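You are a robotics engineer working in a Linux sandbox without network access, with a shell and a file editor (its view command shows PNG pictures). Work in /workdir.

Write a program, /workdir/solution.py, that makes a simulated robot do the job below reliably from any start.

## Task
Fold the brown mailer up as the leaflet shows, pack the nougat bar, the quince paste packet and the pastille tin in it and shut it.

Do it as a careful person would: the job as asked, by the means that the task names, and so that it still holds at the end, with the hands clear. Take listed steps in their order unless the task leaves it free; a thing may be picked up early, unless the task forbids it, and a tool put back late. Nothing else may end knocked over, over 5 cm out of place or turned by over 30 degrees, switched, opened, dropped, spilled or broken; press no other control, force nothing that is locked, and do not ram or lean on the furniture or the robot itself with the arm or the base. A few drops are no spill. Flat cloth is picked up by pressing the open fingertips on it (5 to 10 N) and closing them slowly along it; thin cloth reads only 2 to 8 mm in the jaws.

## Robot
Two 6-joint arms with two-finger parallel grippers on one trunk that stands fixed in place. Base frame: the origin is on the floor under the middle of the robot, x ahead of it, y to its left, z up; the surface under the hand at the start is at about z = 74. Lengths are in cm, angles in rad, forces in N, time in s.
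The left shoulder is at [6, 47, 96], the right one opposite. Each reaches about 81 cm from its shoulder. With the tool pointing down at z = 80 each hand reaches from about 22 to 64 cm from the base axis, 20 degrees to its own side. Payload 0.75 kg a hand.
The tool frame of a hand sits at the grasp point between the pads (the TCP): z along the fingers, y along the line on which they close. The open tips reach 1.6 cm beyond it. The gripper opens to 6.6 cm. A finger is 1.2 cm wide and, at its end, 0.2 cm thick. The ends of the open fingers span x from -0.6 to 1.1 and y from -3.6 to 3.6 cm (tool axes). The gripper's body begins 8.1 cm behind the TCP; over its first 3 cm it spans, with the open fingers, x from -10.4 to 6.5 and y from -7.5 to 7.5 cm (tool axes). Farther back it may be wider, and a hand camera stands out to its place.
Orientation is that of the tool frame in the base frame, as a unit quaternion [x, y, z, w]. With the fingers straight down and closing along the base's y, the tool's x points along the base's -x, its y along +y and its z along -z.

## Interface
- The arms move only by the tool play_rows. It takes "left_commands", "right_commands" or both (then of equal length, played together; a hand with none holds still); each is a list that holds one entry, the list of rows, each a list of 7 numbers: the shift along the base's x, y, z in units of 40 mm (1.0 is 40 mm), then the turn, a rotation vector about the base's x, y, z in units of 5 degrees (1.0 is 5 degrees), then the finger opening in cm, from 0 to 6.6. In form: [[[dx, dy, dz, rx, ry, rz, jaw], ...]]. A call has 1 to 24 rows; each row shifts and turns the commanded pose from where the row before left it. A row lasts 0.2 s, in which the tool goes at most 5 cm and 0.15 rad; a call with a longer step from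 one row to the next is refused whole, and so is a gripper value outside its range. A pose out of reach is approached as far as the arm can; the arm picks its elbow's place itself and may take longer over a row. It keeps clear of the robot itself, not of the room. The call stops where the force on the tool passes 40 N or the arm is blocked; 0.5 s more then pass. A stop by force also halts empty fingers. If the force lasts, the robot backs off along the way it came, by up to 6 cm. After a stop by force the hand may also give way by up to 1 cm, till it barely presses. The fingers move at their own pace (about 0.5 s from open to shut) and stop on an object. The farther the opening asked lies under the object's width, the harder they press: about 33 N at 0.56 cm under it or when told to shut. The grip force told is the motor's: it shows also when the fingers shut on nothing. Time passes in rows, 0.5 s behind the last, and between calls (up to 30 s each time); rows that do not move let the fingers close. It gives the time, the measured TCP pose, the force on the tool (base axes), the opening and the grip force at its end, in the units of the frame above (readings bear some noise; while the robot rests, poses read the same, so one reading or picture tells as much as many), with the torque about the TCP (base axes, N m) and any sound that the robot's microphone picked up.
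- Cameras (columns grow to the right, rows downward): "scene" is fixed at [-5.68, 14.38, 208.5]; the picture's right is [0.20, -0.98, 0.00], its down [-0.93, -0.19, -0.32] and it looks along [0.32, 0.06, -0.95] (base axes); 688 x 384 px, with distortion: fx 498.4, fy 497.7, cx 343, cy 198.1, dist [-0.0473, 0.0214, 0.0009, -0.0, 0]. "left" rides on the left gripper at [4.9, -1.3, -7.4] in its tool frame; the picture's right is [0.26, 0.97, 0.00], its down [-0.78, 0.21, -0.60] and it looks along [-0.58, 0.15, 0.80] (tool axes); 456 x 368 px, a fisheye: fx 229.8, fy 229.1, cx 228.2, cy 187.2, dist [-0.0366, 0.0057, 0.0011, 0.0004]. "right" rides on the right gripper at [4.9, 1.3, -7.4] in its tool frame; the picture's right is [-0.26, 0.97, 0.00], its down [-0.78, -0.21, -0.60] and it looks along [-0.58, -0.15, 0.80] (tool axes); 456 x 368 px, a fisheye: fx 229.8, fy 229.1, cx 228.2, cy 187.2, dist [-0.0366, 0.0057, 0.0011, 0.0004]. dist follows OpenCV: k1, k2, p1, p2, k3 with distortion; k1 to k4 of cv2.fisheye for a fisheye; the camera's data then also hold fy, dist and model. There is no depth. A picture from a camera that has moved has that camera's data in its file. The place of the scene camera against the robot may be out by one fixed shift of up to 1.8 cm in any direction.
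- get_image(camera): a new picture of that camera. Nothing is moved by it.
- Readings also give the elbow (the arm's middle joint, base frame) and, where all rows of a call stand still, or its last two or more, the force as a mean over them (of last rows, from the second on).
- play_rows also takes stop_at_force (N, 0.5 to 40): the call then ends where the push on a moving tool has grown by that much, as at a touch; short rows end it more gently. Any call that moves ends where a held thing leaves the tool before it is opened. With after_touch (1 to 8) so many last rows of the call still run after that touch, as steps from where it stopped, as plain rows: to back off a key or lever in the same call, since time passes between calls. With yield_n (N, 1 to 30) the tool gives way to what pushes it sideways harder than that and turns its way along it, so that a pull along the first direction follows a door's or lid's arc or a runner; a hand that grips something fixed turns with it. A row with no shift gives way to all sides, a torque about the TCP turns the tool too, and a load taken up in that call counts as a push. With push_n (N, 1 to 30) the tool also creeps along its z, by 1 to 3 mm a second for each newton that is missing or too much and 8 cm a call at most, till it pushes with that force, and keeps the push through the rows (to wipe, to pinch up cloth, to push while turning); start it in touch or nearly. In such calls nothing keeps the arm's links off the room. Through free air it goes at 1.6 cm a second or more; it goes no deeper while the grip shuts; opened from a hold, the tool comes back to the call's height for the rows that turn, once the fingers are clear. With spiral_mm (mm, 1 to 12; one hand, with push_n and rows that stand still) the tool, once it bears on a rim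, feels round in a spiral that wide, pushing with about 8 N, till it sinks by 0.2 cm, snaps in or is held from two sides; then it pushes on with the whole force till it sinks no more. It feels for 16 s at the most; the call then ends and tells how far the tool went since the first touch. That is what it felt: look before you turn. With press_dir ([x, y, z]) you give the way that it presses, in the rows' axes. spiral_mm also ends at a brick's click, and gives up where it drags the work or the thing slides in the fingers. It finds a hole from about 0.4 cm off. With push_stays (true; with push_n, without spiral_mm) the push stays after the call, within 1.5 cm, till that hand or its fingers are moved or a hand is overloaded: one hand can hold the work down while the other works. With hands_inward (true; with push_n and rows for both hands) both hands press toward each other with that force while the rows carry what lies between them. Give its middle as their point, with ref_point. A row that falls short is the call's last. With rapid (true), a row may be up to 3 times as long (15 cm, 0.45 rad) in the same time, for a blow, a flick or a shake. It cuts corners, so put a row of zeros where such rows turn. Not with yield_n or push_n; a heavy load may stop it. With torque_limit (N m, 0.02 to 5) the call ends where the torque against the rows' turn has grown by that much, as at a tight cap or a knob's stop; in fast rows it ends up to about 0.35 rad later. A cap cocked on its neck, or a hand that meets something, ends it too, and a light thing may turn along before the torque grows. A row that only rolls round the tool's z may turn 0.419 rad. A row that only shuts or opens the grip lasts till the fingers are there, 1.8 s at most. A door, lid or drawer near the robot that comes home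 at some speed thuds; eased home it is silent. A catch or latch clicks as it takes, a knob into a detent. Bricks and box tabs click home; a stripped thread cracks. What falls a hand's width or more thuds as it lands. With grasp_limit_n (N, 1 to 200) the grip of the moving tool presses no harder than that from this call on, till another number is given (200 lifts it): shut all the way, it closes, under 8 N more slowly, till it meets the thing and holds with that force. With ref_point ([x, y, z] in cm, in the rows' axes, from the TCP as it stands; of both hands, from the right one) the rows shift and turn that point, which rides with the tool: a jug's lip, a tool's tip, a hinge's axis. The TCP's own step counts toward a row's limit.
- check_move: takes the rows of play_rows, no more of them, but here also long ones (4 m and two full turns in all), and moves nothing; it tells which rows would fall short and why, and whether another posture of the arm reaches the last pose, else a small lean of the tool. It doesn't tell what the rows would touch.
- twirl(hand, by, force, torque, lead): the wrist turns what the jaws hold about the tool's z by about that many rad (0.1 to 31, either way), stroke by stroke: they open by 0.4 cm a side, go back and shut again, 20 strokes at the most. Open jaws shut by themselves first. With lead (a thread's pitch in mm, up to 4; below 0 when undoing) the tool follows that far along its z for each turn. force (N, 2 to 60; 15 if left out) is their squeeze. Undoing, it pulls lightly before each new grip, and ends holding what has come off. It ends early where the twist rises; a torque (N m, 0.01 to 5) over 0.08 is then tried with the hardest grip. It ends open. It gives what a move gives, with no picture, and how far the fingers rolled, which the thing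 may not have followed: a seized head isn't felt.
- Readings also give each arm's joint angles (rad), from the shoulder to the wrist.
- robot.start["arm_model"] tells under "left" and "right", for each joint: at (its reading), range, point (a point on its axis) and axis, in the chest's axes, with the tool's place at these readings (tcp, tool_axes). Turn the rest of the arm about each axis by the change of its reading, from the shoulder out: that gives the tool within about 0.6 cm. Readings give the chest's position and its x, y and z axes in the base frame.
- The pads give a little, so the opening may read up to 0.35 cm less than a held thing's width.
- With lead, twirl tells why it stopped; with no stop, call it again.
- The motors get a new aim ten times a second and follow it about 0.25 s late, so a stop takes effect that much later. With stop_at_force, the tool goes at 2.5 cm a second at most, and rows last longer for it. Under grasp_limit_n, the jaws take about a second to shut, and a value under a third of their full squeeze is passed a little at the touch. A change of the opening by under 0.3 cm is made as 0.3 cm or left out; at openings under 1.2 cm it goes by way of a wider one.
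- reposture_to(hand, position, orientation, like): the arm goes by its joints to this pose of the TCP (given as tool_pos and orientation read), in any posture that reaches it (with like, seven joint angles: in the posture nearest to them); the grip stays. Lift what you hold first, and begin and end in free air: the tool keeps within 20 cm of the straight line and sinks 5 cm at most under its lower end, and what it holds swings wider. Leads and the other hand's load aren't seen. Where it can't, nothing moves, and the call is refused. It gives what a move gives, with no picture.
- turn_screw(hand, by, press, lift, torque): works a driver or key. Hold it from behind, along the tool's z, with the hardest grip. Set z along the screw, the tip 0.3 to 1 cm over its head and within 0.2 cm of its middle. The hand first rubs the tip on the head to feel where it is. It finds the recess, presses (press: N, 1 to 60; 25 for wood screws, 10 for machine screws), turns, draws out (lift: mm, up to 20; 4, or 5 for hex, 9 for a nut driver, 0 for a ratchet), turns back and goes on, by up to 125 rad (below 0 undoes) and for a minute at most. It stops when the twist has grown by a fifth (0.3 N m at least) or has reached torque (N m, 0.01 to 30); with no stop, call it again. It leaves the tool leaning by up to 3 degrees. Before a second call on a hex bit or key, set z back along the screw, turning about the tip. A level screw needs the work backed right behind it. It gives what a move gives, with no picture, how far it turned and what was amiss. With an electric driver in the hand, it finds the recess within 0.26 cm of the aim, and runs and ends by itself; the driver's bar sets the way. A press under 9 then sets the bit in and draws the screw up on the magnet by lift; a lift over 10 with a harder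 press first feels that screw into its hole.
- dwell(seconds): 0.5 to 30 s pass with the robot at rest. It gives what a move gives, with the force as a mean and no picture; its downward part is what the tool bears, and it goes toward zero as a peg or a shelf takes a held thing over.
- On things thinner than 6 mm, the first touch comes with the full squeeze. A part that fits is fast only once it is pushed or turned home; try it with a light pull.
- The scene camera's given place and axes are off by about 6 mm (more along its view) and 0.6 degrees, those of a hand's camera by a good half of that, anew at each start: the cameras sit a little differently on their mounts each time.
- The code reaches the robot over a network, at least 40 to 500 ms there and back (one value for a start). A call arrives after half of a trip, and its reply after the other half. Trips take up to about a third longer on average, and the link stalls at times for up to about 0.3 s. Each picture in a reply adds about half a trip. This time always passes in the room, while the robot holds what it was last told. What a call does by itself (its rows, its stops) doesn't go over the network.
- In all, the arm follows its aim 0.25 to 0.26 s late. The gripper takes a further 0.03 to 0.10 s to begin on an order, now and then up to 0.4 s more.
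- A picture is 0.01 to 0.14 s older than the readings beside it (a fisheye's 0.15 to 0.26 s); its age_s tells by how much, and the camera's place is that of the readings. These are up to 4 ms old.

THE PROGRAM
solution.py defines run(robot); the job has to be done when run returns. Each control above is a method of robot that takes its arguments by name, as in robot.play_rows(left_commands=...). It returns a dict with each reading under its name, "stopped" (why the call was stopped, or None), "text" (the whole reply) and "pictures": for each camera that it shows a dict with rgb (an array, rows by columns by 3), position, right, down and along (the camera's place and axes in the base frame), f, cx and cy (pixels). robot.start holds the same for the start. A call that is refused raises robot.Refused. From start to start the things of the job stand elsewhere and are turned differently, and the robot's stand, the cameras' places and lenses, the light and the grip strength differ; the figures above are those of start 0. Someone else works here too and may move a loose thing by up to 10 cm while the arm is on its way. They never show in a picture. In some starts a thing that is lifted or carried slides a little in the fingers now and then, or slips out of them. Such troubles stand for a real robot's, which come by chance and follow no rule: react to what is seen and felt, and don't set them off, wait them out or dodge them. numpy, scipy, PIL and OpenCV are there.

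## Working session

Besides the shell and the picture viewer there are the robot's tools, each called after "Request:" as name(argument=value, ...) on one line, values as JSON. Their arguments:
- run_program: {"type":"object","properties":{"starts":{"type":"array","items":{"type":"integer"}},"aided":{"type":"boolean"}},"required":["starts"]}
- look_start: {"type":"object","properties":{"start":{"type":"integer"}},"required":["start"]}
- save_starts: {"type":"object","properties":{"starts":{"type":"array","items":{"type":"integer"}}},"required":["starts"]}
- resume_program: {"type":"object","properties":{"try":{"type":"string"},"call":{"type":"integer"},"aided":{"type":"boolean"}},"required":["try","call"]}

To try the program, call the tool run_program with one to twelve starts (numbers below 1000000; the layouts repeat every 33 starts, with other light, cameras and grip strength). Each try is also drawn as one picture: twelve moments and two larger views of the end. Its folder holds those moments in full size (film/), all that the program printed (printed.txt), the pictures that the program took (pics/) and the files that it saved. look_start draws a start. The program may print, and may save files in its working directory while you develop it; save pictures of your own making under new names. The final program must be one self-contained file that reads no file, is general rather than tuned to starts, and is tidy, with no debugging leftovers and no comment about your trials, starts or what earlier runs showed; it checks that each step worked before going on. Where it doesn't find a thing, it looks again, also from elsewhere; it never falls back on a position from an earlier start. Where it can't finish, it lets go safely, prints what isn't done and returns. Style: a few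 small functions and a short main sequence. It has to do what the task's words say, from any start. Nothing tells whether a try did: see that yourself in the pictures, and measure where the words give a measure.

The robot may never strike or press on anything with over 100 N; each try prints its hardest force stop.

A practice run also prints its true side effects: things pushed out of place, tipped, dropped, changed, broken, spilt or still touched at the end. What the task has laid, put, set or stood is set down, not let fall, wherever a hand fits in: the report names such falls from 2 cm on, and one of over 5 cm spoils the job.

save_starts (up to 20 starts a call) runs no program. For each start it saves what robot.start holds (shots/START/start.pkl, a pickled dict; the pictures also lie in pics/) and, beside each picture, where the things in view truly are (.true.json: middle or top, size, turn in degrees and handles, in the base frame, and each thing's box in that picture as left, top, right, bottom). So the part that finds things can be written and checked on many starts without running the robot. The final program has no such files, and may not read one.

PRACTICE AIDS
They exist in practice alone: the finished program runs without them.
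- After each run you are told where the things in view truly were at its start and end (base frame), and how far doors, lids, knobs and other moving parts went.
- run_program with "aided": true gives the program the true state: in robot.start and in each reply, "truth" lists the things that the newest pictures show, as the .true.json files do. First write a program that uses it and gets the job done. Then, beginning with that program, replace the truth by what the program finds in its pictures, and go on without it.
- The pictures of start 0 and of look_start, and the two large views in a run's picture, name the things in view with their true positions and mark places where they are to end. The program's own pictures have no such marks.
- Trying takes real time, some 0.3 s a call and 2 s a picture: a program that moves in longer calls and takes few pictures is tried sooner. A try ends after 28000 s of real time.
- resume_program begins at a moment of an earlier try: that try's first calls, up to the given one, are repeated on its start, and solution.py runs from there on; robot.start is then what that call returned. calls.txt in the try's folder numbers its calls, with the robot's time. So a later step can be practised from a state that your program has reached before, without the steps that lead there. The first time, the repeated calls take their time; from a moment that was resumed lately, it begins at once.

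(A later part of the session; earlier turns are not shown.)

View /workdir/chk_a.png

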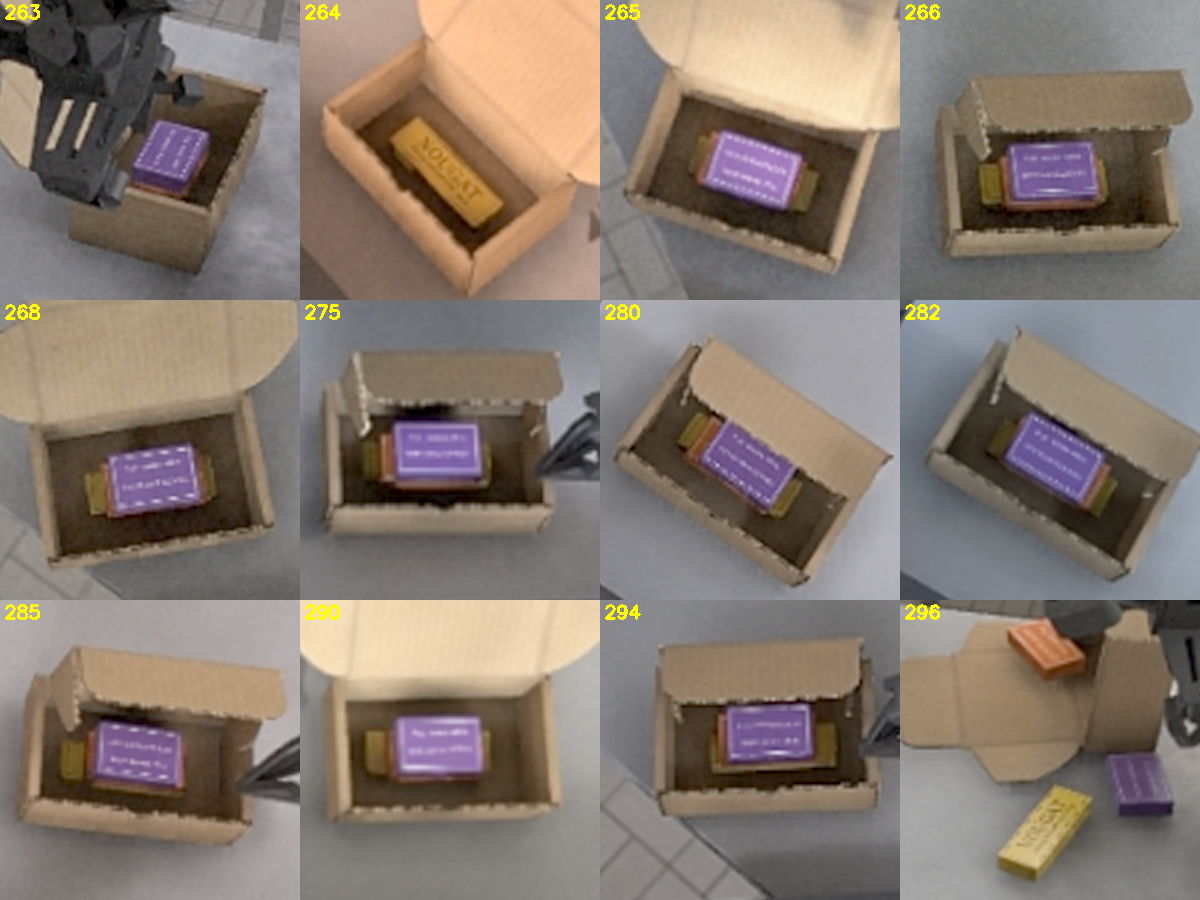

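```bash
cd /workdir; cat mont.py; ls runs/053_start264/pics/*_scene.png | tail -10; sed -n 520,1000p solution.py
```

```text
import sys,cv2,numpy as np,glob
# usage: mont.py out cols scale files...
out,cols,sc=sys.argv[1],int(sys.argv[2]),float(sys.argv[3])
ims=[]
for f in sys.argv[4:]:
    im=cv2.imread(f)
    if ('left' in f.split('/')[-1] or 'right' in f.split('/')[-1]) : im=np.ascontiguousarray(im[::-1,::-1])
    im=cv2.resize(im,None,fx=sc,fy=sc,interpolation=cv2.INTER_CUBIC if sc>1 else cv2.INTER_AREA)
    cv2.putText(im,f.split('/')[-1][:-4],(4,14),0,0.5,(0,255,0),1); ims.append(im)
H=max(i.shape[0] for i in ims)
rows=[]
for r in range(0,len(ims),cols):
    rows.append(np.hstack([cv2.copyMakeBorder(i,0,H-i.shape[0],0,0,0) for i in ims[r:r+cols]]))
W=max(r.shape[1] for r in rows)
cv2.imwrite(out,np.vstack([cv2.copyMakeBorder(r,0,0,0,W-r.shape[1],0) for r in rows]))
runs/053_start264/pics/380_scene.png
runs/053_start264/pics/383_scene.png
runs/053_start264/pics/402_scene.png
runs/053_start264/pics/407_scene.png
runs/053_start264/pics/410_scene.png
runs/053_start264/pics/425_scene.png
runs/053_start264/pics/430_scene.png
runs/053_start264/pics/465_scene.png
runs/053_start264/pics/470_scene.png
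runs/053_start264/pics/481_scene.png

    Gives the new x and the number of edge points that agree with it."""
    sizes = np.cumsum([np.size(x[k]) for k in spread])[:-1]
    scale = np.concatenate([np.broadcast_to(s, np.size(x[k])) for k, s in spread.items()])

    def state(d):
        return {**x, **{k: x[k] + part.reshape(np.shape(x[k])) for k, part in zip(spread, np.split(d * scale, sizes))}}

    def misses(d):
        y = state(d)
        place = fold(y)
        R, t = (np.array([place[n][k] for n in PANELS]) for k in (0, 1))
        return np.concatenate([((view.project(view.camera(y), np.einsum('nij,nj->ni', R[which], flat) + t[which])
                                 - seen) * normal).sum(1) for view, (which, flat, seen, normal, _) in found])

    d = np.zeros(len(scale))
    for reach in reaches:
        found = [(view, card_edges(view, state(d), reach)) for view in views]
        weight = np.concatenate([edges[4] for _, edges in found])
        miss = misses(d)
        J = np.array([(misses(d + step) - miss) / 0.01 for step in np.eye(len(d)) * 0.01]).T
        start, width = d, reach
        for _ in range(12):
            width = max(0.8, reach / 6, width * 0.7)
            trust = 0.15 * weight / (1 + ((miss + J @ (d - start)) / width) ** 2) ** 2 / width
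            d = np.linalg.solve(J.T * trust @ J + np.eye(len(d)), J.T * trust @ (J @ start - miss))
    return state(d), int(((np.abs(misses(d)) < 1.5) & (weight > 0)).sum())


class Evidence:
    """What speaks for card in each pixel of a view, in square cm, and what for a cut edge."""

    def __init__(self, view, x):
        self.view, self.camera = view, view.camera(x)
        hue, shade = cv2.cvtColor(view.rgb, cv2.COLOR_RGB2HSV)[..., 0], np.log(view.light + 15)
        card = (view.warm > 0.07) & (view.warm < 0.3) & (view.light > 20) & (np.abs(hue - 34) < 9)
        usual = np.median(view.light[card] if card.any() else view.light + 1)
        bare = ((np.abs(view.warm) < 0.06) & ~view.glare) * np.clip((view.light / usual - 0.65) / 0.3, 0, 1)
        if view.arm:                        # the fingers may hide card
            points, along, _ = finger_edges(view.opening)
            for k in (7, 32):
                corners = points[[k, k + 9, k + 9, k]] + along[[k, k + 9, k + 9, k]] * [[-0.3], [-0.3], [8], [8]]
                cv2.fillPoly(bare, [np.int32(view.project((view.at + x[view.name + ' mount'], view.axes), corners))], 0)
        self.card = (1.1 * card - 0.1 - 0.7 * bare) * (np.linalg.norm(x['pose'][:3] - self.camera[0]) / view.data['f']) ** 2
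        contrast = np.minimum(np.abs(shade - cv2.GaussianBlur(shade, (0, 0), 2)) / 0.04, 1)
        self.edge = cv2.GaussianBlur(contrast * card * bool(view.arm), (0, 0), 1.4)

    def match(self, outlines, edges):
        mask = np.zeros(self.card.shape, np.uint8)
        pixels = np.clip(self.view.project(self.camera, np.vstack([*outlines, edges])), -900, 1500).astype(np.float32)
        *outlines, edges = np.split(pixels, np.cumsum([len(o) for o in outlines]))
        for outline in outlines:
            cv2.fillPoly(mask, [np.int32(outline * 16)], 1, cv2.LINE_4, 4)
        return (cv2.mean(self.card, mask)[0] * cv2.countNonZero(mask)
                + 1.5 * cv2.remap(self.edge, edges[None], None, cv2.INTER_LINEAR).sum())


def climb(score, x, moves, sizes):
    """Pattern search: make each of the moves, in shrinking sizes, for as long as that raises the score."""
    best = score(x)
    for size in sizes:
        for _ in range(6):
            before = best
            for move in moves:
                for sign in (size, -size):
                    y = {**x, **{k: x[k] + sign * np.array(d) for k, d in move.items()}}
                    if (value := score(y)) > best:
                        x, best = y, value
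                        break
            if best < before + 1:
                break
    return x


def locate(views, x, now, offsets):
    """The mailer's pose and creases, which were x before a step and should be `now` after it, and their support.

    The search begins at each of the offsets from the old pose."""
    evidence = [Evidence(view, x) for view in views]
    fast = [k for h in HANDS if x[h + ' outer'] > 80 and x[h + ' top'] > 45 and h + ' top' not in now
            for k in CREASES if k in ('front', 'back') or h in k and 'wing' not in k]
    loose = [k for k in CREASES if k not in fast and (k in now or abs(x[k]) > 25)]
    now = {k: now[k] for k in loose if k in now}
    slides = [{'pose': d} for d in ((1, 0, 0, 0), (0, 1, 0, 0), (0, 0, 0, 4), (0, 0.5, 0, -4), (0, 0.5, 0, 4))]
    bends = [{k: 8} for k in loose] + [{'back': 8, 'lid': -12}] * ('back' in loose and 'lid' in loose)

    def score(y):
        place = fold(y)
        outlines = [BORDERS[k] @ R.T + t for k, (R, t) in place.items()]
        edges = np.vstack([y['pose'][:3]] + [CUTS[k] @ place[k][0].T + place[k][1] for k in loose if 'ear' in k])
        odd = sum(min(abs(y[k] - x[k]), abs(y[k] - now.get(k, x[k]))) for k in loose)
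        return sum(e.match(outlines, edges) for e in evidence) - 0.15 * odd

    starts = [{**y, 'pose': x['pose'] + d} for y in [{**x, **now}] + [x] * bool(now) for d in offsets]
    y = max((climb(score, y, slides, (4, 2, 1, 0.4)) for y in starts), key=score)
    y = climb(score, y, slides + bends, (1, 0.4))
    for k, hoped in now.items():
        y = max(({**y, k: a} for a in [y[k], hoped, *np.arange(min(x[k], hoped) - 30, max(x[k], hoped) + 20, 4)]), key=score)
    y = climb(score, y, slides + bends, (1, 0.4, 0.2))
    return fit(views, y, {'pose': [0.4, 0.4, 0.001, 1.5], **dict.fromkeys(loose, 2.0)}, (6, 4, 2.5))


def unknown():
    x = {name: 0.0 for name in CREASES}
    for hand in HANDS:
        x.update({hand + ' joints': np.zeros(6), hand + ' mount': np.zeros(3)})
    return {**x, 'scene': np.zeros(6), 'pose': np.array([0, 0, TABLE, 0.0])}


# ---- Moving in the mailer's frame ----

SIDE = {'left': -1, 'right': 1}
OTHER = {'left': 'right', 'right': 'left'}
WATCH = np.array([18.5, -1, 15])            # where a hand waits, in the mailer's frame


def pose(x, y, yaw):
    return np.array([x, y, TABLE, yaw])


NEAR = pose(33.5, -0.5, -90)                # poses of the mailer at which both hands reach what they work on
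FAR = pose(38.7, 1, -93)

# What depends on the side of the leaflet: the hand that has room at a wing; the mailer's poses for creasing the left
# flap, creasing that wing and folding the back; the most that y - x is on the table; and places out of the blank's way.
Site = namedtuple('Site', 'lead flap wing back edge parking')
SITES = {
    'left': Site('right', pose(31.5, -0.3, -98), pose(31.5, -0.3, -98), FAR, np.inf,
                 ((48.5, -23), (42, 42), (31, 42), (42, 53), (31, 53))),
    'right': Site('left', pose(30, -2.5, -122), pose(31.5, 0.3, -82), pose(38.7, -1, -87), -23.5,
                  ((42, -46), (32, -53), (44, -55), (30, -40)))}


def tool(lean, tilt, eye=-Y):
    """Tool axes: the fingers lean `tilt` degrees off the vertical toward `lean`, the camera is on the side `eye`."""
    z = unit([*lean, 0]) * np.sin(np.radians(tilt)) - Z * np.cos(np.radians(tilt))
    return frame(z, np.cross(z, eye))


def polar(r, deg):
    return r * np.array([np.cos(np.radians(deg)), np.sin(np.radians(deg))])


def apart(p, q):
    return np.hypot(p[0] - q[0], p[1] - q[1])


def finger(point, R, jaw, side):
    """The waypoint that puts the tip of the finger toward `side` on a point."""
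    return np.asarray(point, float) - R[:, 1] * np.sign(R[:, 1] @ side) * jaw / 2, R, jaw


def placed(hand, path, at):
    """Waypoints in the base frame for a mailer at this pose. They are given for the right hand, and mirrored for the left."""
    B, out = turn(Z, at[3]) * [SIDE[hand], 1, 1], []
    for p, R, jaw, push in (tuple(w) + (None,) * (4 - len(w)) for w in path):
        out.append((None if p is None else at[:3] + B @ p,
                    None if R is None else B @ R * [1, SIDE[hand], 1], jaw, None if push is None else B @ push))
    return out


class Hands(Body):
    """Moves and looks in the mailer's frame."""

    def __init__(self, robot):
        super().__init__(robot)
        self.x = unknown()                  # the mailer's pose and creases, and the offsets of joints and cameras
        self.tint = {camera: grey(picture) for camera, picture in robot.start['pictures'].items()}
        self.site = None                    # how the table is laid out
        self.latched = []                   # the sides whose walls are finished
        self.again = 0                      # how often the step in hand has been tried before

    def axes(self, hand):
        return turn(Z, self.x['pose'][3]) * [SIDE[hand], 1, 1]

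    def at(self, hand):
        return (self.arm[hand].pose()[0] - self.x['pose'][:3]) @ self.axes(hand)

    def go(self, hand, *path, **how):
        self.move({hand: placed(hand, path, self.x['pose'])}, **how)

    def fly(self, hand, *path):
        self.travel({hand: placed(hand, path, self.x['pose'])})

    def wait(self, seconds):
        self.note(self.robot.dwell(seconds=seconds))

    def view(self, camera):
        reply = self.robot.get_image(camera=camera)
        self.heard += reply['text']
        return View(camera, reply['pictures'][camera], self.arm.get(camera), self.tint[camera])

    def look(self, *hands, now={}, offsets=(0,)):
        """Find the mailer again, from above and with these hands' cameras."""
        x, support = locate([self.view(camera) for camera in ('scene', *hands)], self.x, now, offsets)
        if support < 100 + 60 * len(hands):
            raise Failed('the mailer is not where it should be')
        self.x = x

    def survey(self, now={}):
        """Take the free hands off the work and look at it; if it is not there, search from higher up."""
        free = [h for h in HANDS if not self.holds(h)]
        try:
            self.away(*free)
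            self.look(*free, now=now)
        except Failed:
            self.back_off()
            self.hover(36, 26)
            self.look(*HANDS, now=now, offsets=[(x, y, 0, yaw) for x in (-9, 0, 9) for y in (-12, 0, 12) for yaw in (-30, 0, 30)])
            self.away(*HANDS)
            self.look(*HANDS, now=now)

    def calibrate(self):
        """Find the flat blank, and from pictures of it the offsets of the joints and the cameras; gives the pictures."""
        for higher in (0, 3, 6):
            x, views = dict(self.x), []
            for point, R in (((13, -3, 12), tool((-1, 0), 5)), ((17, 6, 7), tool((-1, 0), 40)),
                             ((14, 0, 10), tool((-1, 0.5), 15, X))):
                self.travel({h: placed(h, [(np.add(point, higher), R, 6.6)], pose(31.5, -0.3, -98)) for h in HANDS})
                views += [self.view(h) for h in HANDS]
            above = self.view('scene')
            for hand in HANDS:
                x[hand + ' mount'] = camera_mount([v for v in views if v.name == hand])
            x['pose'] = find_blank([above, *views], x)
            x, support = fit(views, x, {'pose': [2, 2, 0.001, 4], 'left joints': 0.03, 'right joints': 0.03},
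                             (30, 20, 12, 6, 3, 2.5))
            if support > 500:
                break
        else:
            raise Failed('the blank is not to be seen')
        for hand, arm in self.arm.items():
            arm.zero = x[hand + ' joints']
            arm.aim = arm.pose() + arm.aim[2:]
        self.x, _ = fit([above], x, {'scene': [1.3, 1.3, 1.3, 0.01, 0.01, 0.01]}, (16, 10, 6, 3, 2.5))
        return [above, *views]

    def hold(self, hand, u, v, R, force):
        """Press the card on the table with the shut fingers, and keep it so."""
        self.fly(hand, ((u, v, 10), R, 0), ((u, v, 3),))
        self.go(hand, ((u, v, 0.4),), (None, None, None, -force * Z), step=1.2)

    def holds(self, hand):
        return self.arm[hand].aim[3].any()

    def check_pinch(self, hand, what, least=0.1):
        if not least < self.arm[hand].opening < 1.6:
            raise Failed(f'the {hand} hand has not got the {what}')

    def let_go(self, hand, jaw=4):
        """Open a pinch and draw the fingers off along themselves."""
        self.go(hand, (None, None, None, 0 * Z), may_stop=True)
        self.grip(hand, jaw, grasp_limit_n=200, rest=1)
        tip, R = self.arm[hand].aim[:2]
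        self.move({hand: [(tip - 8 * R[:, 2],)]}, free=True)

    def back_off(self):
        """Free both hands from whatever they were at."""
        for hand, arm in self.arm.items():
            with suppress(Failed):
                if arm.opening < 6 or self.at(hand)[2] < 12:
                    self.let_go(hand, 0 if arm.opening <= 0.1 else 5.5 if arm.opening < 0.7 else min(6.6, arm.opening + 2.5))

    def away(self, *hands):
        """Lift hands off the work, and take them to their own sides, from where their cameras see the mailer."""
        lifts = {}
        for hand in hands:
            tip, out = self.arm[hand].aim[0], self.axes(hand)[:, 0]
            if tip[2] < TABLE + 13 or self.holds(hand):
                lifts[hand] = [(None, None, None, 0 * Z), (tip + 0.3 * out + 1.5 * Z,),
                               (tip + 2 * out + max(2, TABLE + 14 - tip[2]) * Z,)]
        with suppress(Failed):
            if lifts:
                self.move(lifts, free=True)
        within = np.clip(self.x['pose'], pose(30, -9, -105), pose(42, 16, -75))
        paths = {h: placed(h, [(WATCH, tool((-1, 0), 22), 6.6)], within) for h in hands}
        if paths := {h: path for h, path in paths.items() if np.linalg.norm(self.arm[h].aim[0] - path[0][0]) > 2}:
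            self.travel(paths)

    def hover(self, x, y, hands=HANDS, eye=(-1, 0, 0)):
        """Take hands high up to their own sides, where they are in nobody's way and see much of the table."""
        flip = {h: np.array([1, -SIDE[h], 1]) for h in hands}
        self.travel({h: [(flip[h] * (x, y, TABLE + 24), tool((0, SIDE[h]), 12, flip[h] * eye), 6.6)] for h in hands})

    def make_way(self, hand):
        """Take the other hand aside, so that this one has the table to itself."""
        self.hover(34, 36, [OTHER[hand]], (1, 0.4, 0))


# ---- The steps of the job ----

FLAT = {**dict.fromkeys(CREASES, 0.0), 'pose': np.zeros(4)}


def ramp(a, *knots):
    """Interpolate in a table whose first column is a."""
    return [np.interp(a, [k[0] for k in knots], column) for column in list(zip(*knots))[1:]]


def riding(panel, point, R, angles):
    """Where a point and axes given on the flat blank go when the creases take these angles."""
    S, t = fold({**FLAT, **angles})[panel]
    return S @ point + t, S @ R


def achieve(b, what, step, hand, least={}, now={}, tries=3):
    """Repeat a step till it ends well and the creases are found beyond `least`; `now` is where it should leave them."""
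    for b.again in range(tries):
        try:
            step(b, hand)
            fault = None
        except Failed as why:
            fault = why
            b.back_off()
        b.survey(now)
        if not fault and all(b.x[name] > angle for name, angle in least.items()):
            return
        print(f'{what}: {fault or "not far enough"}')
    raise Failed(f'could not {what}')


def glimpse(b, name):
    """A good as the camera that shows it best finds it, or None."""
    found = [find_good(b.view(camera), b.x, name) for camera in ('scene', *HANDS)]
    return min(filter(None, found), key=lambda f: f[2], default=None)


def seek(b, name):
    """A good's middle and turn; if no camera shows it, the hands look from above the table."""
    for spot in (None, (36, 28), (44, 14), (28, 20), (30, 46)):
        if spot:
            b.hover(*spot)
        if found := glimpse(b, name):
            return found[:2]
    raise Failed(f'the {name} is not to be seen')


def choose_grip(b, *places):
    """A hand, and its axes at each place (middle, turn), for holding a good across its width as upright as can be."""
    for tilt in (0, 12, -12, 25, -25, 40, -40):
        for hand in sorted(HANDS, key=lambda h: SIDE[h] * places[0][0][1]):
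            options = [[R for R in (turn(Z, yaw + flip) @ tool((1, 0), tilt, X) for flip in (0, 180))
                        if all(b.arm[hand].fits(np.r_[middle[:2], z], R) for z in (max(middle[2], TABLE + 0.4), TABLE + 15))]
                       for middle, yaw in places]
            if all(options):
                return hand, *(min(Rs, key=lambda R: np.abs((middle + BULK @ R.T)[:, 0] - 38).max())
                               for Rs, (middle, _) in zip(options, places))
    return None


def pick_up(b, name, middle, turned, goal, yaw):
    """Close in on a good and grip it; gives the hand, and its axes for the goal."""
    for leeway in (1, 1, 1.5, 2.5):
        middle = np.r_[middle[:2], TABLE + 0.45]
        if not (grip := choose_grip(b, (middle, turned), (goal, yaw))):
            break
        hand, R, S = grip
        b.make_way(hand)
        b.travel({hand: [(middle + 14.5 * Z, R, 6.6), (middle + 8 * Z,)]})
        seen = find_good(b.view(hand), b.x, name)
        if seen and seen[2] < leeway and apart(seen[0], middle) < 3 and abs(off := (seen[1] - turned + 90) % 180 - 90) < 12:
            middle[:2] = seen[0][:2]
            b.move({hand: [(middle + 4 * Z, turn(Z, off) @ R), (middle,)]}, step=1.5, rest=1, stop_at_force=25)
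            b.grip(hand, 0, grasp_limit_n=7, rest=4)
            b.move({hand: [(middle + 2 * Z,), (middle + 9.5 * Z,), (np.minimum(middle + 9.5 * Z, (48, 99, 99)),)]}, free=True)
            return hand, S
        b.move({hand: [(middle + 14.5 * Z,)]}, free=True)
        middle, turned = seen[:2] if seen else seek(b, name)
    raise Failed(f'the {name} could not be taken where it lies')


def set_down(b, name, goal, hand, R):
    """Bring a good to a goal, low and, once the box stands, from the side; tells whether the fingers kept it."""
    arm, goal, above = b.arm[hand], goal + 0.55 * Z, np.r_[goal[:2], TABLE + 10]
    if arm.opening > 1:
        b.travel({hand: [(above - 21 * SIDE[hand] * Y * bool(b.latched), R, 0)]})
    if arm.opening > 1:
        b.move({hand: [(above,)]}, rest=1, free=True)
    if held := arm.opening > 1:
        b.move({hand: [(goal + 2.5 * Z,), (goal,)]}, step=1.5, rest=1, may_stop=True)
    b.grip(hand, GOODS[name][1] + 0.9, grasp_limit_n=200, rest=1)
    b.move({hand: [(np.r_[arm.aim[0][:2], TABLE + 15],)]}, free=True)
    return held


def leaning(b, hand, tip):
    """The waypoint that puts the shut fingertips on a point, leaning as the reach asks."""
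    out = (tip - b.arm[hand].points[0])[:2]
    return tip, tool(out, *ramp(np.linalg.norm(out), (28, -20), (44, 0), (56, 20), (70, 39)), -X), 0


def draw_along(b, tracks, force):
    """Press the fingertips down at the start of their tracks and draw them along; gives where they got to."""
    paths = {h: [leaning(b, h, tip) for tip in track] for h, track in tracks.items()}
    b.travel({h: [(p[0][0] + 8 * Z, p[0][1], 0), (p[0][0] + 2 * Z,)] for h, p in paths.items()})
    b.move({h: [(p[0][0] + 0.6 * Z,), p[0], (*p[0], -force * Z), *((*w, 3.5 * unit(p[-1][0] - p[0][0]) - force * Z) for w in p)]
            for h, p in paths.items()}, step=1.5, rest=1, may_stop=True)
    tips = {h: b.arm[h].pose()[0] for h in paths}
    b.move({h: [(p, None, None, 0 * Z), (p + 2 * Z,), (p + 10 * Z, None, 6.6)] for h, p in tips.items()}, free=True, may_stop=True)
    return tips


def nudge(b, middle, deeper):
    """Slide a good that is too far or too near for a grip, with a light touch on its top."""
    hand = min(HANDS, key=lambda h: apart(middle, b.arm[h].points[0]))
    way = (b.arm[hand].points[0] - middle) * (1, 1, 0)
    way, height = (way - 56.5 * unit(way), 0.35) if np.linalg.norm(way) > 58 else (9 * X, 0.1)
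    top = np.r_[middle[:2], TABLE + THICK + height - deeper]
    b.make_way(hand)
    draw_along(b, {hand: np.linspace(top, top + way, 18)}, 4)


def carry(b, name, goal, yaw):
    """Take a good to a goal, by way of the middle if no one hand reaches both; fetch it again if it gets lost."""
    relay = np.array([41, 0, TABLE + CARD])
    for attempt in range(9):
        middle, turned = seek(b, name)
        if apart(middle, goal) < (5 if b.latched else 2.5):
            return
        stop = next((p for p in [goal] + [relay] * (not b.latched) if choose_grip(b, (middle, turned), (p, yaw))), None)
        try:
            if stop is None:
                nudge(b, middle, 0.2 * min(attempt, 4))
            elif not set_down(b, name, stop, *pick_up(b, name, middle, turned, stop, yaw)):
                print(f'the {name} is not in the fingers')
            elif stop is goal and not ((seen := glimpse(b, name)) and seen[2] < 1 and apart(seen[0], goal) > 9):
                return
        except Failed as why:
            print(why)
            b.back_off()
    raise Failed(f'could not carry the {name}')


def clear_room(b):
    """Move the goods that lie where the blank is to go to free places, the nearest one first."""
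    places = {name: seek(b, name)[0] for name in GOODS}
    for name in sorted(GOODS, key=lambda n: places[n][0]):
        if abs(places[name][1]) < 29:
            others = [p for n, p in places.items() if n != name]
            spot = min(b.site.parking, key=lambda s: apart(s, places[name]) + 100 * sum(apart(s, p) < 9 for p in others))
            places[name] = np.array([*spot, TABLE])
            carry(b, name, places[name], 0)


SPOTS = ('outer', 14, 0), ('outer', 11, 0), ('back ear', 12, 9), ('wing', 11, 18.5), ('inner', 19, 0), ('front ear', 12, -9)


def drag(b, goal):
    """Slide the blank toward a pose, with a fingertip on a flat panel on each side of it."""
    def track(hand, panel, u, v):
        tips = [p[:3] + turn(Z, p[3]) @ (SIDE[hand] * u, v, 0.4) for p in poses]
        flat = fold(b.x)[f'{hand} {panel}'][0][2, 2] > 0.99
        if flat and all(p[1] - p[0] < b.site.edge and b.arm[hand].fits(*leaning(b, hand, p)[:2]) for p in tips[::5]):
            return tips

    for share in (1.08, 0.75, 0.5, 0.25):
        poses = np.linspace(b.x['pose'], b.x['pose'] + share * (goal - b.x['pose']), 6)
        tracks = {h: next(filter(None, (track(h, *spot) for spot in SPOTS)), None) for h in HANDS}
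        if all(tracks.values()):
            break
    else:
        raise Failed('the blank is out of reach')
    b.away(*filter(b.holds, HANDS))
    tips = draw_along(b, tracks, 6)
    b.x['pose'] = poses[np.argmin([sum(apart(tracks[h][k], tips[h]) for h in HANDS) for k in range(6)])]
    b.look(*HANDS)


def slide(b, goal):
    """Slide the box to a pose by a finished side wall."""
    hand = b.latched[0]
    steady(b, hand)
    b.go(hand, (None, None, None, 0 * Z))
    b.x['pose'] = goal
    b.go(hand, ((9, -0.5, 3), ASTRIDE), step=1.5, rest=1)
    b.let_go(hand)
    b.survey()


def shift(b, goal):
    """Bring the mailer to a pose."""
    for _ in range(2 if b.latched else 6):
```

```bash
cd /workdir; sed -n 1000,1471p solution.py
```

```text
    for _ in range(2 if b.latched else 6):
        if np.all(np.abs(b.x['pose'] - goal) < (0.8, 1.2, 1, 2.5)):
            return
        (slide if b.latched else drag)(b, goal)
    if np.any(np.abs(b.x['pose'] - goal) > (2, 3, 1, 6)):
        raise Failed('the mailer does not slide into place')


def lay_out(b, _):
    """Make room, and bring the blank to where both hands reach it."""
    clear_room(b)
    b.survey()
    shift(b, b.site.flap)
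    b.calibrate()


def roll_free(b, hand, panel, out, R):
    """A fingertip that has pressed hard may be caught in the crease: roll it back till it lifts without the card."""
    arm, other = b.arm[hand], OTHER[hand]
    b.hold(other, 4, 1, tool((-1, 0), 38), 16)
    level, y = b.at(other)[2], arm.pose()[1][:, 1] @ b.axes(hand)
    tip = b.at(hand) - y * np.sign(y @ out) * arm.opening / 2 - 0.3 * Z
    for a in (20, 12, 0):
        p, S, _ = finger(tip, turn(np.cross(out, Z), a) @ R, arm.opening, -out)
        b.go(hand, (p, S), angle=0.06, may_stop=True)
        b.go(hand, (p + 4 * Z,), may_stop=True)
        b.x[panel] = min(b.x[panel], a)
        if b.at(other)[2] < level + 0.3:
            return
        b.go(hand, (p,), may_stop=True)
    raise Failed('the card clings to the finger')


def lift_edge(b, hand, panel, edge, out, lean, top, squeeze, press, slide=0.5):
    """Crease a flat panel: one fingertip presses at the crease, the other nips the free edge, and the hand rolls up.

    The jaws stay wide only with the panel between them; it then keeps about 0.4 of the roll."""
    arm, out = b.arm[hand], np.array([*out, 0.0])
    edge, axis = np.array([*edge, 0.55 * np.sin(np.radians(lean))]), np.cross(out, Z)
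    along = axis * np.sign(axis @ (-1, 1, 0))
    R = tool(along[:2], lean, -along)

    def outer(d, z, a):
        return finger(edge + d * out + z * Z, turn(axis, a) @ R, 6.6, out)

    def rolled(a):
        eased = np.interp(a, (6, top), (1, min(1, 20 / press)))
        return *finger(edge - 6.6 * out + CARD * Z, turn(axis, a) @ R, 6.3, -out)[:2], 4, eased * push

    b.away(OTHER[hand])
    b.fly(hand, outer(1, 6, -5), outer(0.7, 1.5, -5))
    b.look(hand)
    b.go(hand, outer(0.7, 0.8, -6), outer(0.7, 0, -6), (None, None, None, -2 * Z), outer(-slide, 0, -5),
         step=0.5, grasp_limit_n=squeeze)
    edge += out * min(0, (b.at(hand) - outer(0, 0, -5)[0]) @ out)
    b.go(hand, (*outer(-0.3, 0, -3), -9 * Z), (None, None, 6.2), angle=0.03, rest=2)
    push = -np.clip(9 + press - arm.force[2], 4, 24) * Z
    b.go(hand, (None, None, None, push), *map(rolled, (0, 1.5, 3, 6, top)), angle=0.05, may_stop=True)
    b.x[panel] = 0.41 * np.degrees(np.arcsin(abs(arm.pose()[1][2, 1]))) * (arm.opening > 4.8)
    if b.x[panel]:
        b.go(hand, (None, None, None, 0.5 * push), may_stop=True)
        b.grip(hand, 6.6, grasp_limit_n=200)
    p = b.at(hand)
    b.go(hand, (None, None, None, 0 * Z), (p + 0.2 * out + 0.5 * Z,), may_stop=True)
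    if press > 22:
        roll_free(b, hand, panel, out, R)
        p = b.at(hand)
    b.go(hand, (p + 0.5 * out + 2 * Z,), (p + 2 * out + 6 * Z, None, 6.6), free=True, grasp_limit_n=200)
    b.away(hand)
    b.away(OTHER[hand])


def crease_flap(b, hand):
    shift(b, b.site.flap if hand == 'left' else FAR)
    lift_edge(b, hand, hand + ' inner', (22.92, 0), (1, 0), 8, 44, *((5, 20), (6, 21), (4, 18))[b.again % 3])


def crease_wing(b, hand):
    shift(b, b.site.wing)
    lift_edge(b, hand, hand + ' wing', (13.9, 18.3), (1, 0), 36, 36, *((4, 18), (6, 21), (5, 18))[b.again % 3])


def crease_front(b, hand):
    shift(b, FAR)
    lift_edge(b, hand, 'front', (6, -12.1), (0, -1), 30, 42, *((12, 26), (14, 26), (12, 23), (16, 28))[b.again % 4], 0.8)


def fold_front(b, hand):
    """Get a finger under the front wall and fold it far over, so that it springs back to upright."""
    def behind(a):
        r, low, tilt, jaw = ramp(a, (8, 6.1, 0.3, 8, 6.6), (20, 6.1, 1.2, 8, 6.6), (45, 6.2, 1.3, 8, 6.6), (70, 5.6, 0.3, 10, 5),
                                 (110, 5, 0, 15, 3), (150, 5.3, 0, 15, 2.2))
        p = polar(r, a) + polar(CARD / 2, a - 90) - (0, low)
        return finger((3.5, -5.65 - p[0], p[1] + CARD / 2), turn(Y, 27) @ tool((0, 1), tilt, X), jaw, -Y)

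    if b.x['front'] < 30:
        achieve(b, 'crease the front wall', crease_front, hand, {'front': 10}, tries=8)
    shift(b, FAR)
    b.hold(OTHER[hand], -0.3, 2.6, tool((-1, 0), 38), 20)
    start = 8 if b.x['front'] < 45 else b.x['front'] - 20
    p, R, jaw = behind(start)
    b.fly(hand, (p + (0, -1.1, 7), R, jaw), (p + (0, -1.1, 1.5),))
    b.go(hand, (p - 1.1 * Y,), *map(behind, np.linspace(start, 95, 8)), step=1.2)
    b.go(hand, *map(behind, np.linspace(95, 153, 6)), (None, None, None, (0, 2.5, -5)), step=1, rest=3, may_stop=True)
    b.wait(14)
    b.go(hand, (None, None, None, 0 * Z), *map(behind, (130, 105, 80)), step=2)
    b.away(*HANDS)


GRIP = np.array([10.2, 16.3, CARD / 2]), turn(Z, 10) @ tool((-1, 0), 90)    # on the wing


def carried(back, lid, wing):
    return riding('right wing', *GRIP, {'back': back, 'lid': lid, 'right wing': wing})


def take_wing(b, hand):
    """Pinch a wing, which stands a little off the table or, with the back wall partly up, in the air."""
    p, R = carried(0, 0, 40)

    def under(u, z):
        return finger((u, p[1] + (u - p[0]) * R[1, 2] / R[0, 2], z), R, 6.6, X)

    if b.x['back'] < 12:
        b.fly(hand, under(15.4, 4), under(14.9, 1.6))
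        b.go(hand, under(14.6, 0.5), under(13.2, 0.5), under(p[0] + 0.6, 0.9), step=0.9)
        b.go(hand, (p, R, 0), step=0.7, rest=2)
    else:
        p, R = carried(b.x['back'], b.x['lid'], max(25, b.x[hand + ' wing']))
        b.fly(hand, (p - 7 * R[:, 2], R, 6))
        b.go(hand, (p,), step=1.5)
        b.grip(hand, 0, rest=2)
    b.check_pinch(hand, 'wing')


def fold_back(b, hand):
    """Carry the lid forward by its wing, which folds the back wall far over."""
    if b.again and b.x['back'] < 12:
        achieve(b, 'crease a wing', crease_wing, hand, {hand + ' wing': 9}, tries=6)
    shift(b, b.site.back)
    b.hold(OTHER[hand], -3, -2.2, tool((-0.6, 1), 15, Y), 22)
    b.look(hand)
    take_wing(b, hand)
    knots = (0, 0, 40), (50, 0, 28), (68, 0, 20), (88, -8, -15), (107, -36, 3), (136, -82, 10)
    b.go(hand, *[carried(a, *ramp(a, *knots)) for a in np.linspace(max(0, b.x['back']), 136, 15)],
         (None, None, None, (0, -2, -6)), step=1.5, rest=3, may_stop=True)
    b.wait(12)
    b.go(hand, (*carried(120, -72, 10), None, 0 * Z), carried(104, -58, 10), carried(88, -42, 10), step=2)
    b.let_go(hand, 4.5)
    b.away(*HANDS)


ASTRIDE = tool((0, 1), 22)                  # one finger on each side of a side wall


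def steady(b, hand):
    """Keep the box on the table with this hand: by its side wall once that is finished, else by the bottom."""
    if b.holds(hand):
        return
    if hand in b.latched:
        b.fly(hand, ((9, -3.5, 10.5), ASTRIDE, 4), ((9, -2.3, 7.5),))
        b.go(hand, ((9, -0.5, 3),), step=1.5)
        b.grip(hand, 0, rest=1)
        b.check_pinch(hand, 'side wall')
        b.go(hand, (None, None, None, -17 * Z), rest=1, may_stop=True)
    else:
        b.hold(hand, 2.2, -2.2, tool((-1, 0), 28, X), 22)
    b.look(OTHER[hand])


def fold_ears(b, hand):
    """Sweep the ears of one side inward with the shut fingers; w is 1 at the back and -1 at the front."""
    def behind(a):
        r, z = ramp(a, (30, 3.6, 1.6), (80, 3.6, 2.2), (160, 3.1, 1.3))
        p = polar(r, a) + polar(0.7 if a < 60 else 0.35, a - 90)
        return (9 + p[0], w * (5.65 - p[1]), z), tool((-1, 0.2 + 0.2 * w), 45, (0, -1, 0.3 + 0.3 * w)), 0

    shift(b, FAR)
    steady(b, OTHER[hand])
    for w, wall in ((1, 'back'), (-1, 'front')):
        ear = b.x[f'{hand} {wall} ear']
        if ear <= 66:
            v = w * (8 + 4 / np.tan(np.radians(b.x[wall] - 4)) - 0.09 * min(0, ear))
            b.fly(hand, ((18, v, 8), *behind(0)[1:]), ((16.5, v, 2),))
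            b.go(hand, ((12.6, v, 1.6),), *map(behind, np.linspace(0, 170, 15)), step=1.5, rest=1, may_stop=True)
            b.go(hand, behind(145), behind(120), behind(90), ((14, w * 2.5, 2.5),), ((19, w * 2.5, 6),), free=True)


def on_flap(outer, bend, along):
    """A place (u, z) on the outside of the inner wall, `along` from its crease."""
    return ((9.33, CARD / 2) + polar(6.51, outer) + polar(0.66, outer + bend / 2) + polar(along, outer + bend)
            + polar(CARD / 2, outer + bend - 90))


def round_wall(r, a):
    """The waypoint that puts the shut fingertips at this distance and angle from the outer wall's crease."""
    u, z = polar(r, a)
    return (9.5 + u, 0, z + CARD / 2), tool((-1, 0), 48), 0


def raise_wall(b, hand):
    """Get under the flap's edge and swing it up; then push the outer wall itself upright, and let it spring back."""
    steady(b, OTHER[hand])
    chord = np.linalg.norm(on_flap(0, b.x[hand + ' top'] + b.x[hand + ' inner'], 6.42) - (9.5, 0))
    arc = [round_wall(chord - d, a) for d, a in ((0.6, 2.5), (1.2, 10), (1.6, 22), (2, 36), (2.3, 50), (2.4, 65), (2.4, 80))]
    b.fly(hand, round_wall(18, 40))
    b.fly(hand, round_wall(17, 15), round_wall(16, 7))
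    b.go(hand, round_wall(14.5, 2.3), *arc, step=1)
    b.go(hand, round_wall(11, 60), round_wall(11.5, 30), round_wall(9, 11), round_wall(7, 12))
    b.go(hand, *[round_wall(5.5, a) for a in (17, 30, 45, 60, 75, 88, 97)], step=1.1, may_stop=True)
    b.go(hand, round_wall(5.6, 80), round_wall(5.6, 55), round_wall(12, 35), free=True)


def hold_front(b, hand):
    """Pinch the front wall from above, stand it upright and press the box on the table with it."""
    def grip(off, a):
        R = turn(X, 90) @ tool((-1, 0), 12, X)
        return riding('front', (2, -9.4, CARD / 2) - off * R[:, 2], R, {'front': a})

    a = (b.x['front'] + 90) / 2
    b.fly(hand, (*grip(10, a), 4.5), grip(5, a))
    b.go(hand, grip(0, a), step=1.5)
    b.grip(hand, 0, rest=2)
    b.check_pinch(hand, 'front wall')
    b.go(hand, (*grip(0, 93), None, -14 * Z), rest=1)


def hold_back(b, hand):
    """Pinch the back wall from the side, across its flat ear, and stand it upright."""
    def grip(off, a):
        R = turn(X, -90) @ tool((-1, 0), 54, X)
        return riding('back', (7.6, 8.5, CARD / 2) - off * R[:, 2] * (1.2, 0.7, 0), R, {'back': a})

    a = b.x['back']
    p, R = grip(8, a)
    b.fly(hand, (p + (2, 0, 4), R, 5), (p,))
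    b.go(hand, grip(0, a), step=1.5)
    b.grip(hand, 0, rest=2)
    b.check_pinch(hand, 'back wall')
    b.go(hand, (None, None, None, -5 * Z), (*grip(0, (a + 90) / 2), None, -9 * Z), grip(0, 88.5), angle=0.07, rest=2)


def square_up(b, hand):
    """Have this hand hold the back wall upright; the other keeps the box in place meanwhile."""
    b.away(*HANDS)
    b.survey()
    hold_front(b, OTHER[hand])
    b.look(hand, now={'front': 90})
    hold_back(b, hand)
    b.let_go(OTHER[hand])
    b.away(OTHER[hand])
    b.look(OTHER[hand], now={'front': 88, 'back': 89})


def tips(P, Q):
    """The waypoint that puts the inner fingertip at P and the outer at Q, both given as (u, z)."""
    d = np.subtract(Q, P)
    tilt = np.degrees(np.arctan2(-d[1], d[0]))
    v, lean = ramp(tilt, (5, -0.5, 22), (28, 0, 0))
    return (P[0] + d[0] / 2, v, P[1] + d[1] / 2), turn(Y, tilt) @ tool((0, 1), lean), np.hypot(*d)


def roll(b, hand, height):
    """Carry the flap up, over and down with one finger while the other backs the outer wall; work the tabs to their slots."""
    path = [*(round_wall(5.7, a) for a in (55, 70, 86)), tips((10, 7.6), (10.6, 5.8))]
    for bend, along, z in ((45, 3, 5.8), (70, 3, 5.2), (95, 3, 4.7), (120, 3.5, 4), (148, 4.6, 2.9)):
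        path.append(tips(on_flap(88, bend, along), polar(z, 88) + (9.5, CARD / 2)))
    b.fly(hand, round_wall(18, 40))
    b.fly(hand, round_wall(18, 22), round_wall(15, 9))
    b.go(hand, round_wall(9, 11), round_wall(7, 12), round_wall(5.6, 20), round_wall(5.6, 35), step=1.5)
    b.go(hand, *path, step=0.7, may_stop=True)
    b.wait(0.5)
    b.go(hand, ((9, -0.5, height), turn(Y, -3) @ ASTRIDE, 1.2), step=0.4, angle=0.03, may_stop=True)
    b.grip(hand, 0, grasp_limit_n=8, rest=1)
    b.go(hand, ((9, -0.5, min(height, 2.4)), None, None, -13 * Z), step=0.4, may_stop=True)
    b.go(hand, ((9.5, -0.5, 2.2), turn(Y, -15) @ ASTRIDE), angle=0.04, rest=4, grasp_limit_n=200, may_stop=True)
    b.let_go(hand, 3.2)


def press_wall(b, hand, u, v, force):
    """Lay the shut fingers across the top of a side wall, with their tips at u and v, and press."""
    b.fly(hand, ((u + 1, v, 11), tool((-1, 0), 48), 0), ((u, v, 8.2),))
    b.go(hand, ((u, v, 6.3), None, None, -force * Z), step=0.7, rest=2, may_stop=True)


def latch(b, hand):
    """Roll a side wall over its ears, and press till the tabs are heard to click."""
    (steady if b.latched else square_up)(b, OTHER[hand])
    for height in (3.1, 3.1, 2, 3.1):
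        roll(b, hand, height)
        press_wall(b, hand, 7.2, 0, 14)
        b.go(hand, (None, None, None, 0 * Z), ((9, 0, 11),), free=True)
        if 'click' in b.heard:
            return
    b.back_off()


def draw_near(b, hand):
    """Slide the finished tray to where the hands reach round its lid."""
    if b.holds(hand):
        slide(b, NEAR)
    shift(b, NEAR)


WING = np.array([8.25, 20.1, CARD / 2]), X, frame(turn(Z, 20) @ -X, -Z)     # of each of the lid's flaps: a point of
TUCK = np.array([3, 23.1, CARD / 2]), Y, frame(turn(Z, -45) @ -Y, Z)        # its crease, the way out, the tool's axes
UPRIGHT = -11                               # the lid's angle while its flaps are folded


def on_lid(flap, out, front, back, lid=UPRIGHT):
    """The waypoint that puts the fingertips this far out from a flap's crease and before the lid."""
    crease, way, R = flap
    return *riding('lid', crease + out * way + (front + back) / 2 * Z, R, {'back': 90, 'lid': lid}), front - back


def hold_lid(b, hand):
    """Pinch the lid across its wing, and stand it up."""
    lid = max(b.x['lid'], -44)
    b.fly(hand, on_lid(WING, 9, 3.3, -3.3, lid))
    b.go(hand, on_lid(WING, -2, 3.3, -3.3, lid), step=2)
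    b.grip(hand, 0, rest=1)
    b.check_pinch(hand, 'lid')
    b.go(hand, (None, None, None, -3 * Z), *(on_lid(WING, -2, 0, 0, a) for a in np.linspace(lid, UPRIGHT, 4)),
         (None, None, None, -12 * Z), step=1.5, rest=1, may_stop=True)


def bend_flap(b, hand, flap, radius, top):
    """Swing a flap forward with one finger, while the other stays behind the lid."""
    def behind(a):
        return on_lid(flap, *(polar(radius, a) + polar(CARD / 2, a - 90)), -0.6)

    b.fly(hand, on_lid(flap, 10, -2, -2))
    b.go(hand, on_lid(flap, radius, -2, -2), *map(behind, np.linspace(0, top, 10)), step=1.3, may_stop=True)


def fold_wing(b, hand):
    """Fold a wing flat on the lid and keep the two pinched."""
    bend_flap(b, hand, WING, 3.6, 150)
    b.grip(hand, 0, rest=2)
    b.check_pinch(hand, 'folded wing', 0.33)


def fold_flaps(b, hand):
    """Crease both wings and the tuck, and then the lid itself, so that it stands forward."""
    other = OTHER[hand]
    shift(b, NEAR)
    hold_lid(b, hand)
    fold_wing(b, other)
    b.go(other, (None, None, None, -12 * Z), may_stop=True)
    b.let_go(hand, 5)
    b.go(hand, on_lid(WING, 10, 2.5, -2.5), free=True)
    fold_wing(b, hand)
    b.wait(12)
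    b.let_go(hand, 6)
    bend_flap(b, hand, TUCK, 4.4, 110)
    b.go(hand, on_lid(TUCK, 3, 3, -0.6), on_lid(TUCK, 8, 3, -0.6), free=True)
    b.away(hand)
    b.go(other, (None, None, None, -3 * Z), *(on_lid(WING, -2, 0, 0, a) for a in np.linspace(UPRIGHT, 52, 6)), may_stop=True)
    b.wait(5)
    b.go(other, on_lid(WING, -2, 0, 0, 35), on_lid(WING, -2, 0, 0, 18))
    b.let_go(other, 6)


def wedge(lid, tuck, off=0):
    """The waypoint that puts one fingertip on the lid and the other on its tuck."""
    place = fold({**FLAT, 'back': 89, 'lid': lid, 'tuck': tuck})
    P, Q = (place[n][0] @ (3, v, 0) + place[n][1] for n, v in (('lid', 20.1), ('tuck', 26.4)))
    R = turn(Q - P, *ramp(lid, (5, -55), (55, -10))) @ frame(np.cross(X, Q - P), Q - P)
    return (P + Q) / 2 - off * R[:, 2], R, np.linalg.norm(Q - P)


def pressing_lid(lid, pitch):
    """The waypoint that puts the rear one of the open fingers on the lid."""
    point, _ = riding('lid', (3, 20.1, 0), np.eye(3), {'back': 90, 'lid': lid})
    return finger(point, turn(X, pitch) @ tool((-1, 0), 10, X), 6, Y)


def tuck_in(b, hand):
    """Lower the lid with its tuck bent far enough to pass inside the front wall, and press it home."""
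    lid, tuck, bent = b.x['lid'], b.x['tuck'], 122 + 5 * b.again
    press_wall(b, OTHER[hand], 7.7, -2.5, 15)
    if b.at(OTHER[hand])[2] < 5.8:
        raise Failed('the finger missed the side wall')
    b.look(hand)
    b.fly(hand, wedge(lid, tuck, 6))
    b.go(hand, wedge(lid, tuck, 1), *(wedge(a, tuck) for a in np.linspace(lid, max(lid, 44), 7)),
         *(wedge(max(lid, 45), a) for a in np.linspace(tuck, bent, 4)), step=1.2, may_stop=True)
    b.go(hand, wedge(57, bent), wedge(66, bent), step=1, may_stop=True)
    b.go(OTHER[hand], (None, None, None, 0 * Z), ((13, -2.5, 10),), free=True)
    b.go(hand, pressing_lid(68, 25), pressing_lid(80, 18), pressing_lid(91, 10), (None, None, None, -7 * Z), step=1, may_stop=True)
    b.wait(12)
    b.away(*HANDS)


def prepare(b):
    views = b.calibrate()
    b.site = SITES[leaflet_side(views, b.x)]
    achieve(b, 'lay the blank out', lay_out, 'right', tries=4)


def crease_edges(b):
    """Raise the edges that a finger has to get under later."""
    achieve(b, 'crease the left flap', crease_flap, 'left', {'left inner': 11}, tries=6)
    achieve(b, 'crease a wing', crease_wing, b.site.lead, {b.site.lead + ' wing': 9}, tries=6)
    achieve(b, 'crease the right flap', crease_flap, 'right', {'right inner': 11}, tries=6)


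def front_wall(b):
    achieve(b, 'fold the front wall', fold_front, 'right', {'front': 77},
            {'front': 87, 'left front ear': -14, 'right front ear': -14}, 4)


def back_wall(b):
    achieve(b, 'fold the back wall', fold_back, b.site.lead, {'back': 60},
            {'front': 81, 'back': 72, 'lid': -44, b.site.lead + ' wing': 5}, 4)


def side_wall(b, hand):
    ears = {f'{hand} {wall} ear': 87 for wall in ('front', 'back')}
    seated = {**ears, 'front': 89, 'back': 89, hand + ' outer': 90, hand + ' top': 93, hand + ' inner': 86}
    achieve(b, f'fold the {hand} ears', fold_ears, hand, dict.fromkeys(ears, 66), ears, 6)
    achieve(b, f'raise the {hand} wall', raise_wall, hand, {hand + ' outer': 35}, {hand + ' outer': 50, hand + ' inner': 25}, 4)
    b.heard = ''
    achieve(b, f'latch the {hand} wall', latch, hand, {hand + ' outer': 80}, seated, 4)
    b.x.update(seated)
    b.latched.append(hand)
    if len(b.latched) == 1:
        b.let_go(OTHER[hand])
        b.survey()


def pack(b):
    """Stack the goods in the middle of the tray, where the fingers have room."""
    achieve(b, 'draw the tray near', draw_near, 'right')
    for layer, name in enumerate(('nougat bar', 'quince paste packet', 'pastille tin')):
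        carry(b, name, b.x['pose'][:3] + b.axes('right') @ (0, 0.2, CARD + layer * THICK), b.x['pose'][3])
        b.survey()


def lid_flaps(b):
    achieve(b, 'fold the flaps of the lid', fold_flaps, 'left', {'tuck': 35, 'left wing': 75, 'right wing': 75},
            {'lid': 12, 'tuck': 55, 'left wing': 103, 'right wing': 103})


def shut(b):
    achieve(b, 'shut the lid', tuck_in, 'left', {'lid': 82}, {'lid': 90, 'tuck': 88}, 5)


STAGES = {
    'laying the blank out': prepare,
    'creasing its edges': crease_edges,
    'the front wall': front_wall,
    'the back wall': back_wall,
    'the right wall': lambda b: side_wall(b, 'right'),
    'the left wall': lambda b: side_wall(b, 'left'),
    'packing': pack,
    'the flaps of the lid': lid_flaps,
    'shutting the lid': shut}


def run(robot):
    b = Hands(robot)
    for k, stage in enumerate(STAGES.values()):
        try:
            stage(b)
        except (Failed, robot.Refused) as why:
            b.back_off()
            with suppress(Failed):
                b.away(*HANDS)
            print(f'{why}. Not done: {", ".join(list(STAGES)[k:])}.')
            return
    print('The mailer is folded, packed and shut.')
```

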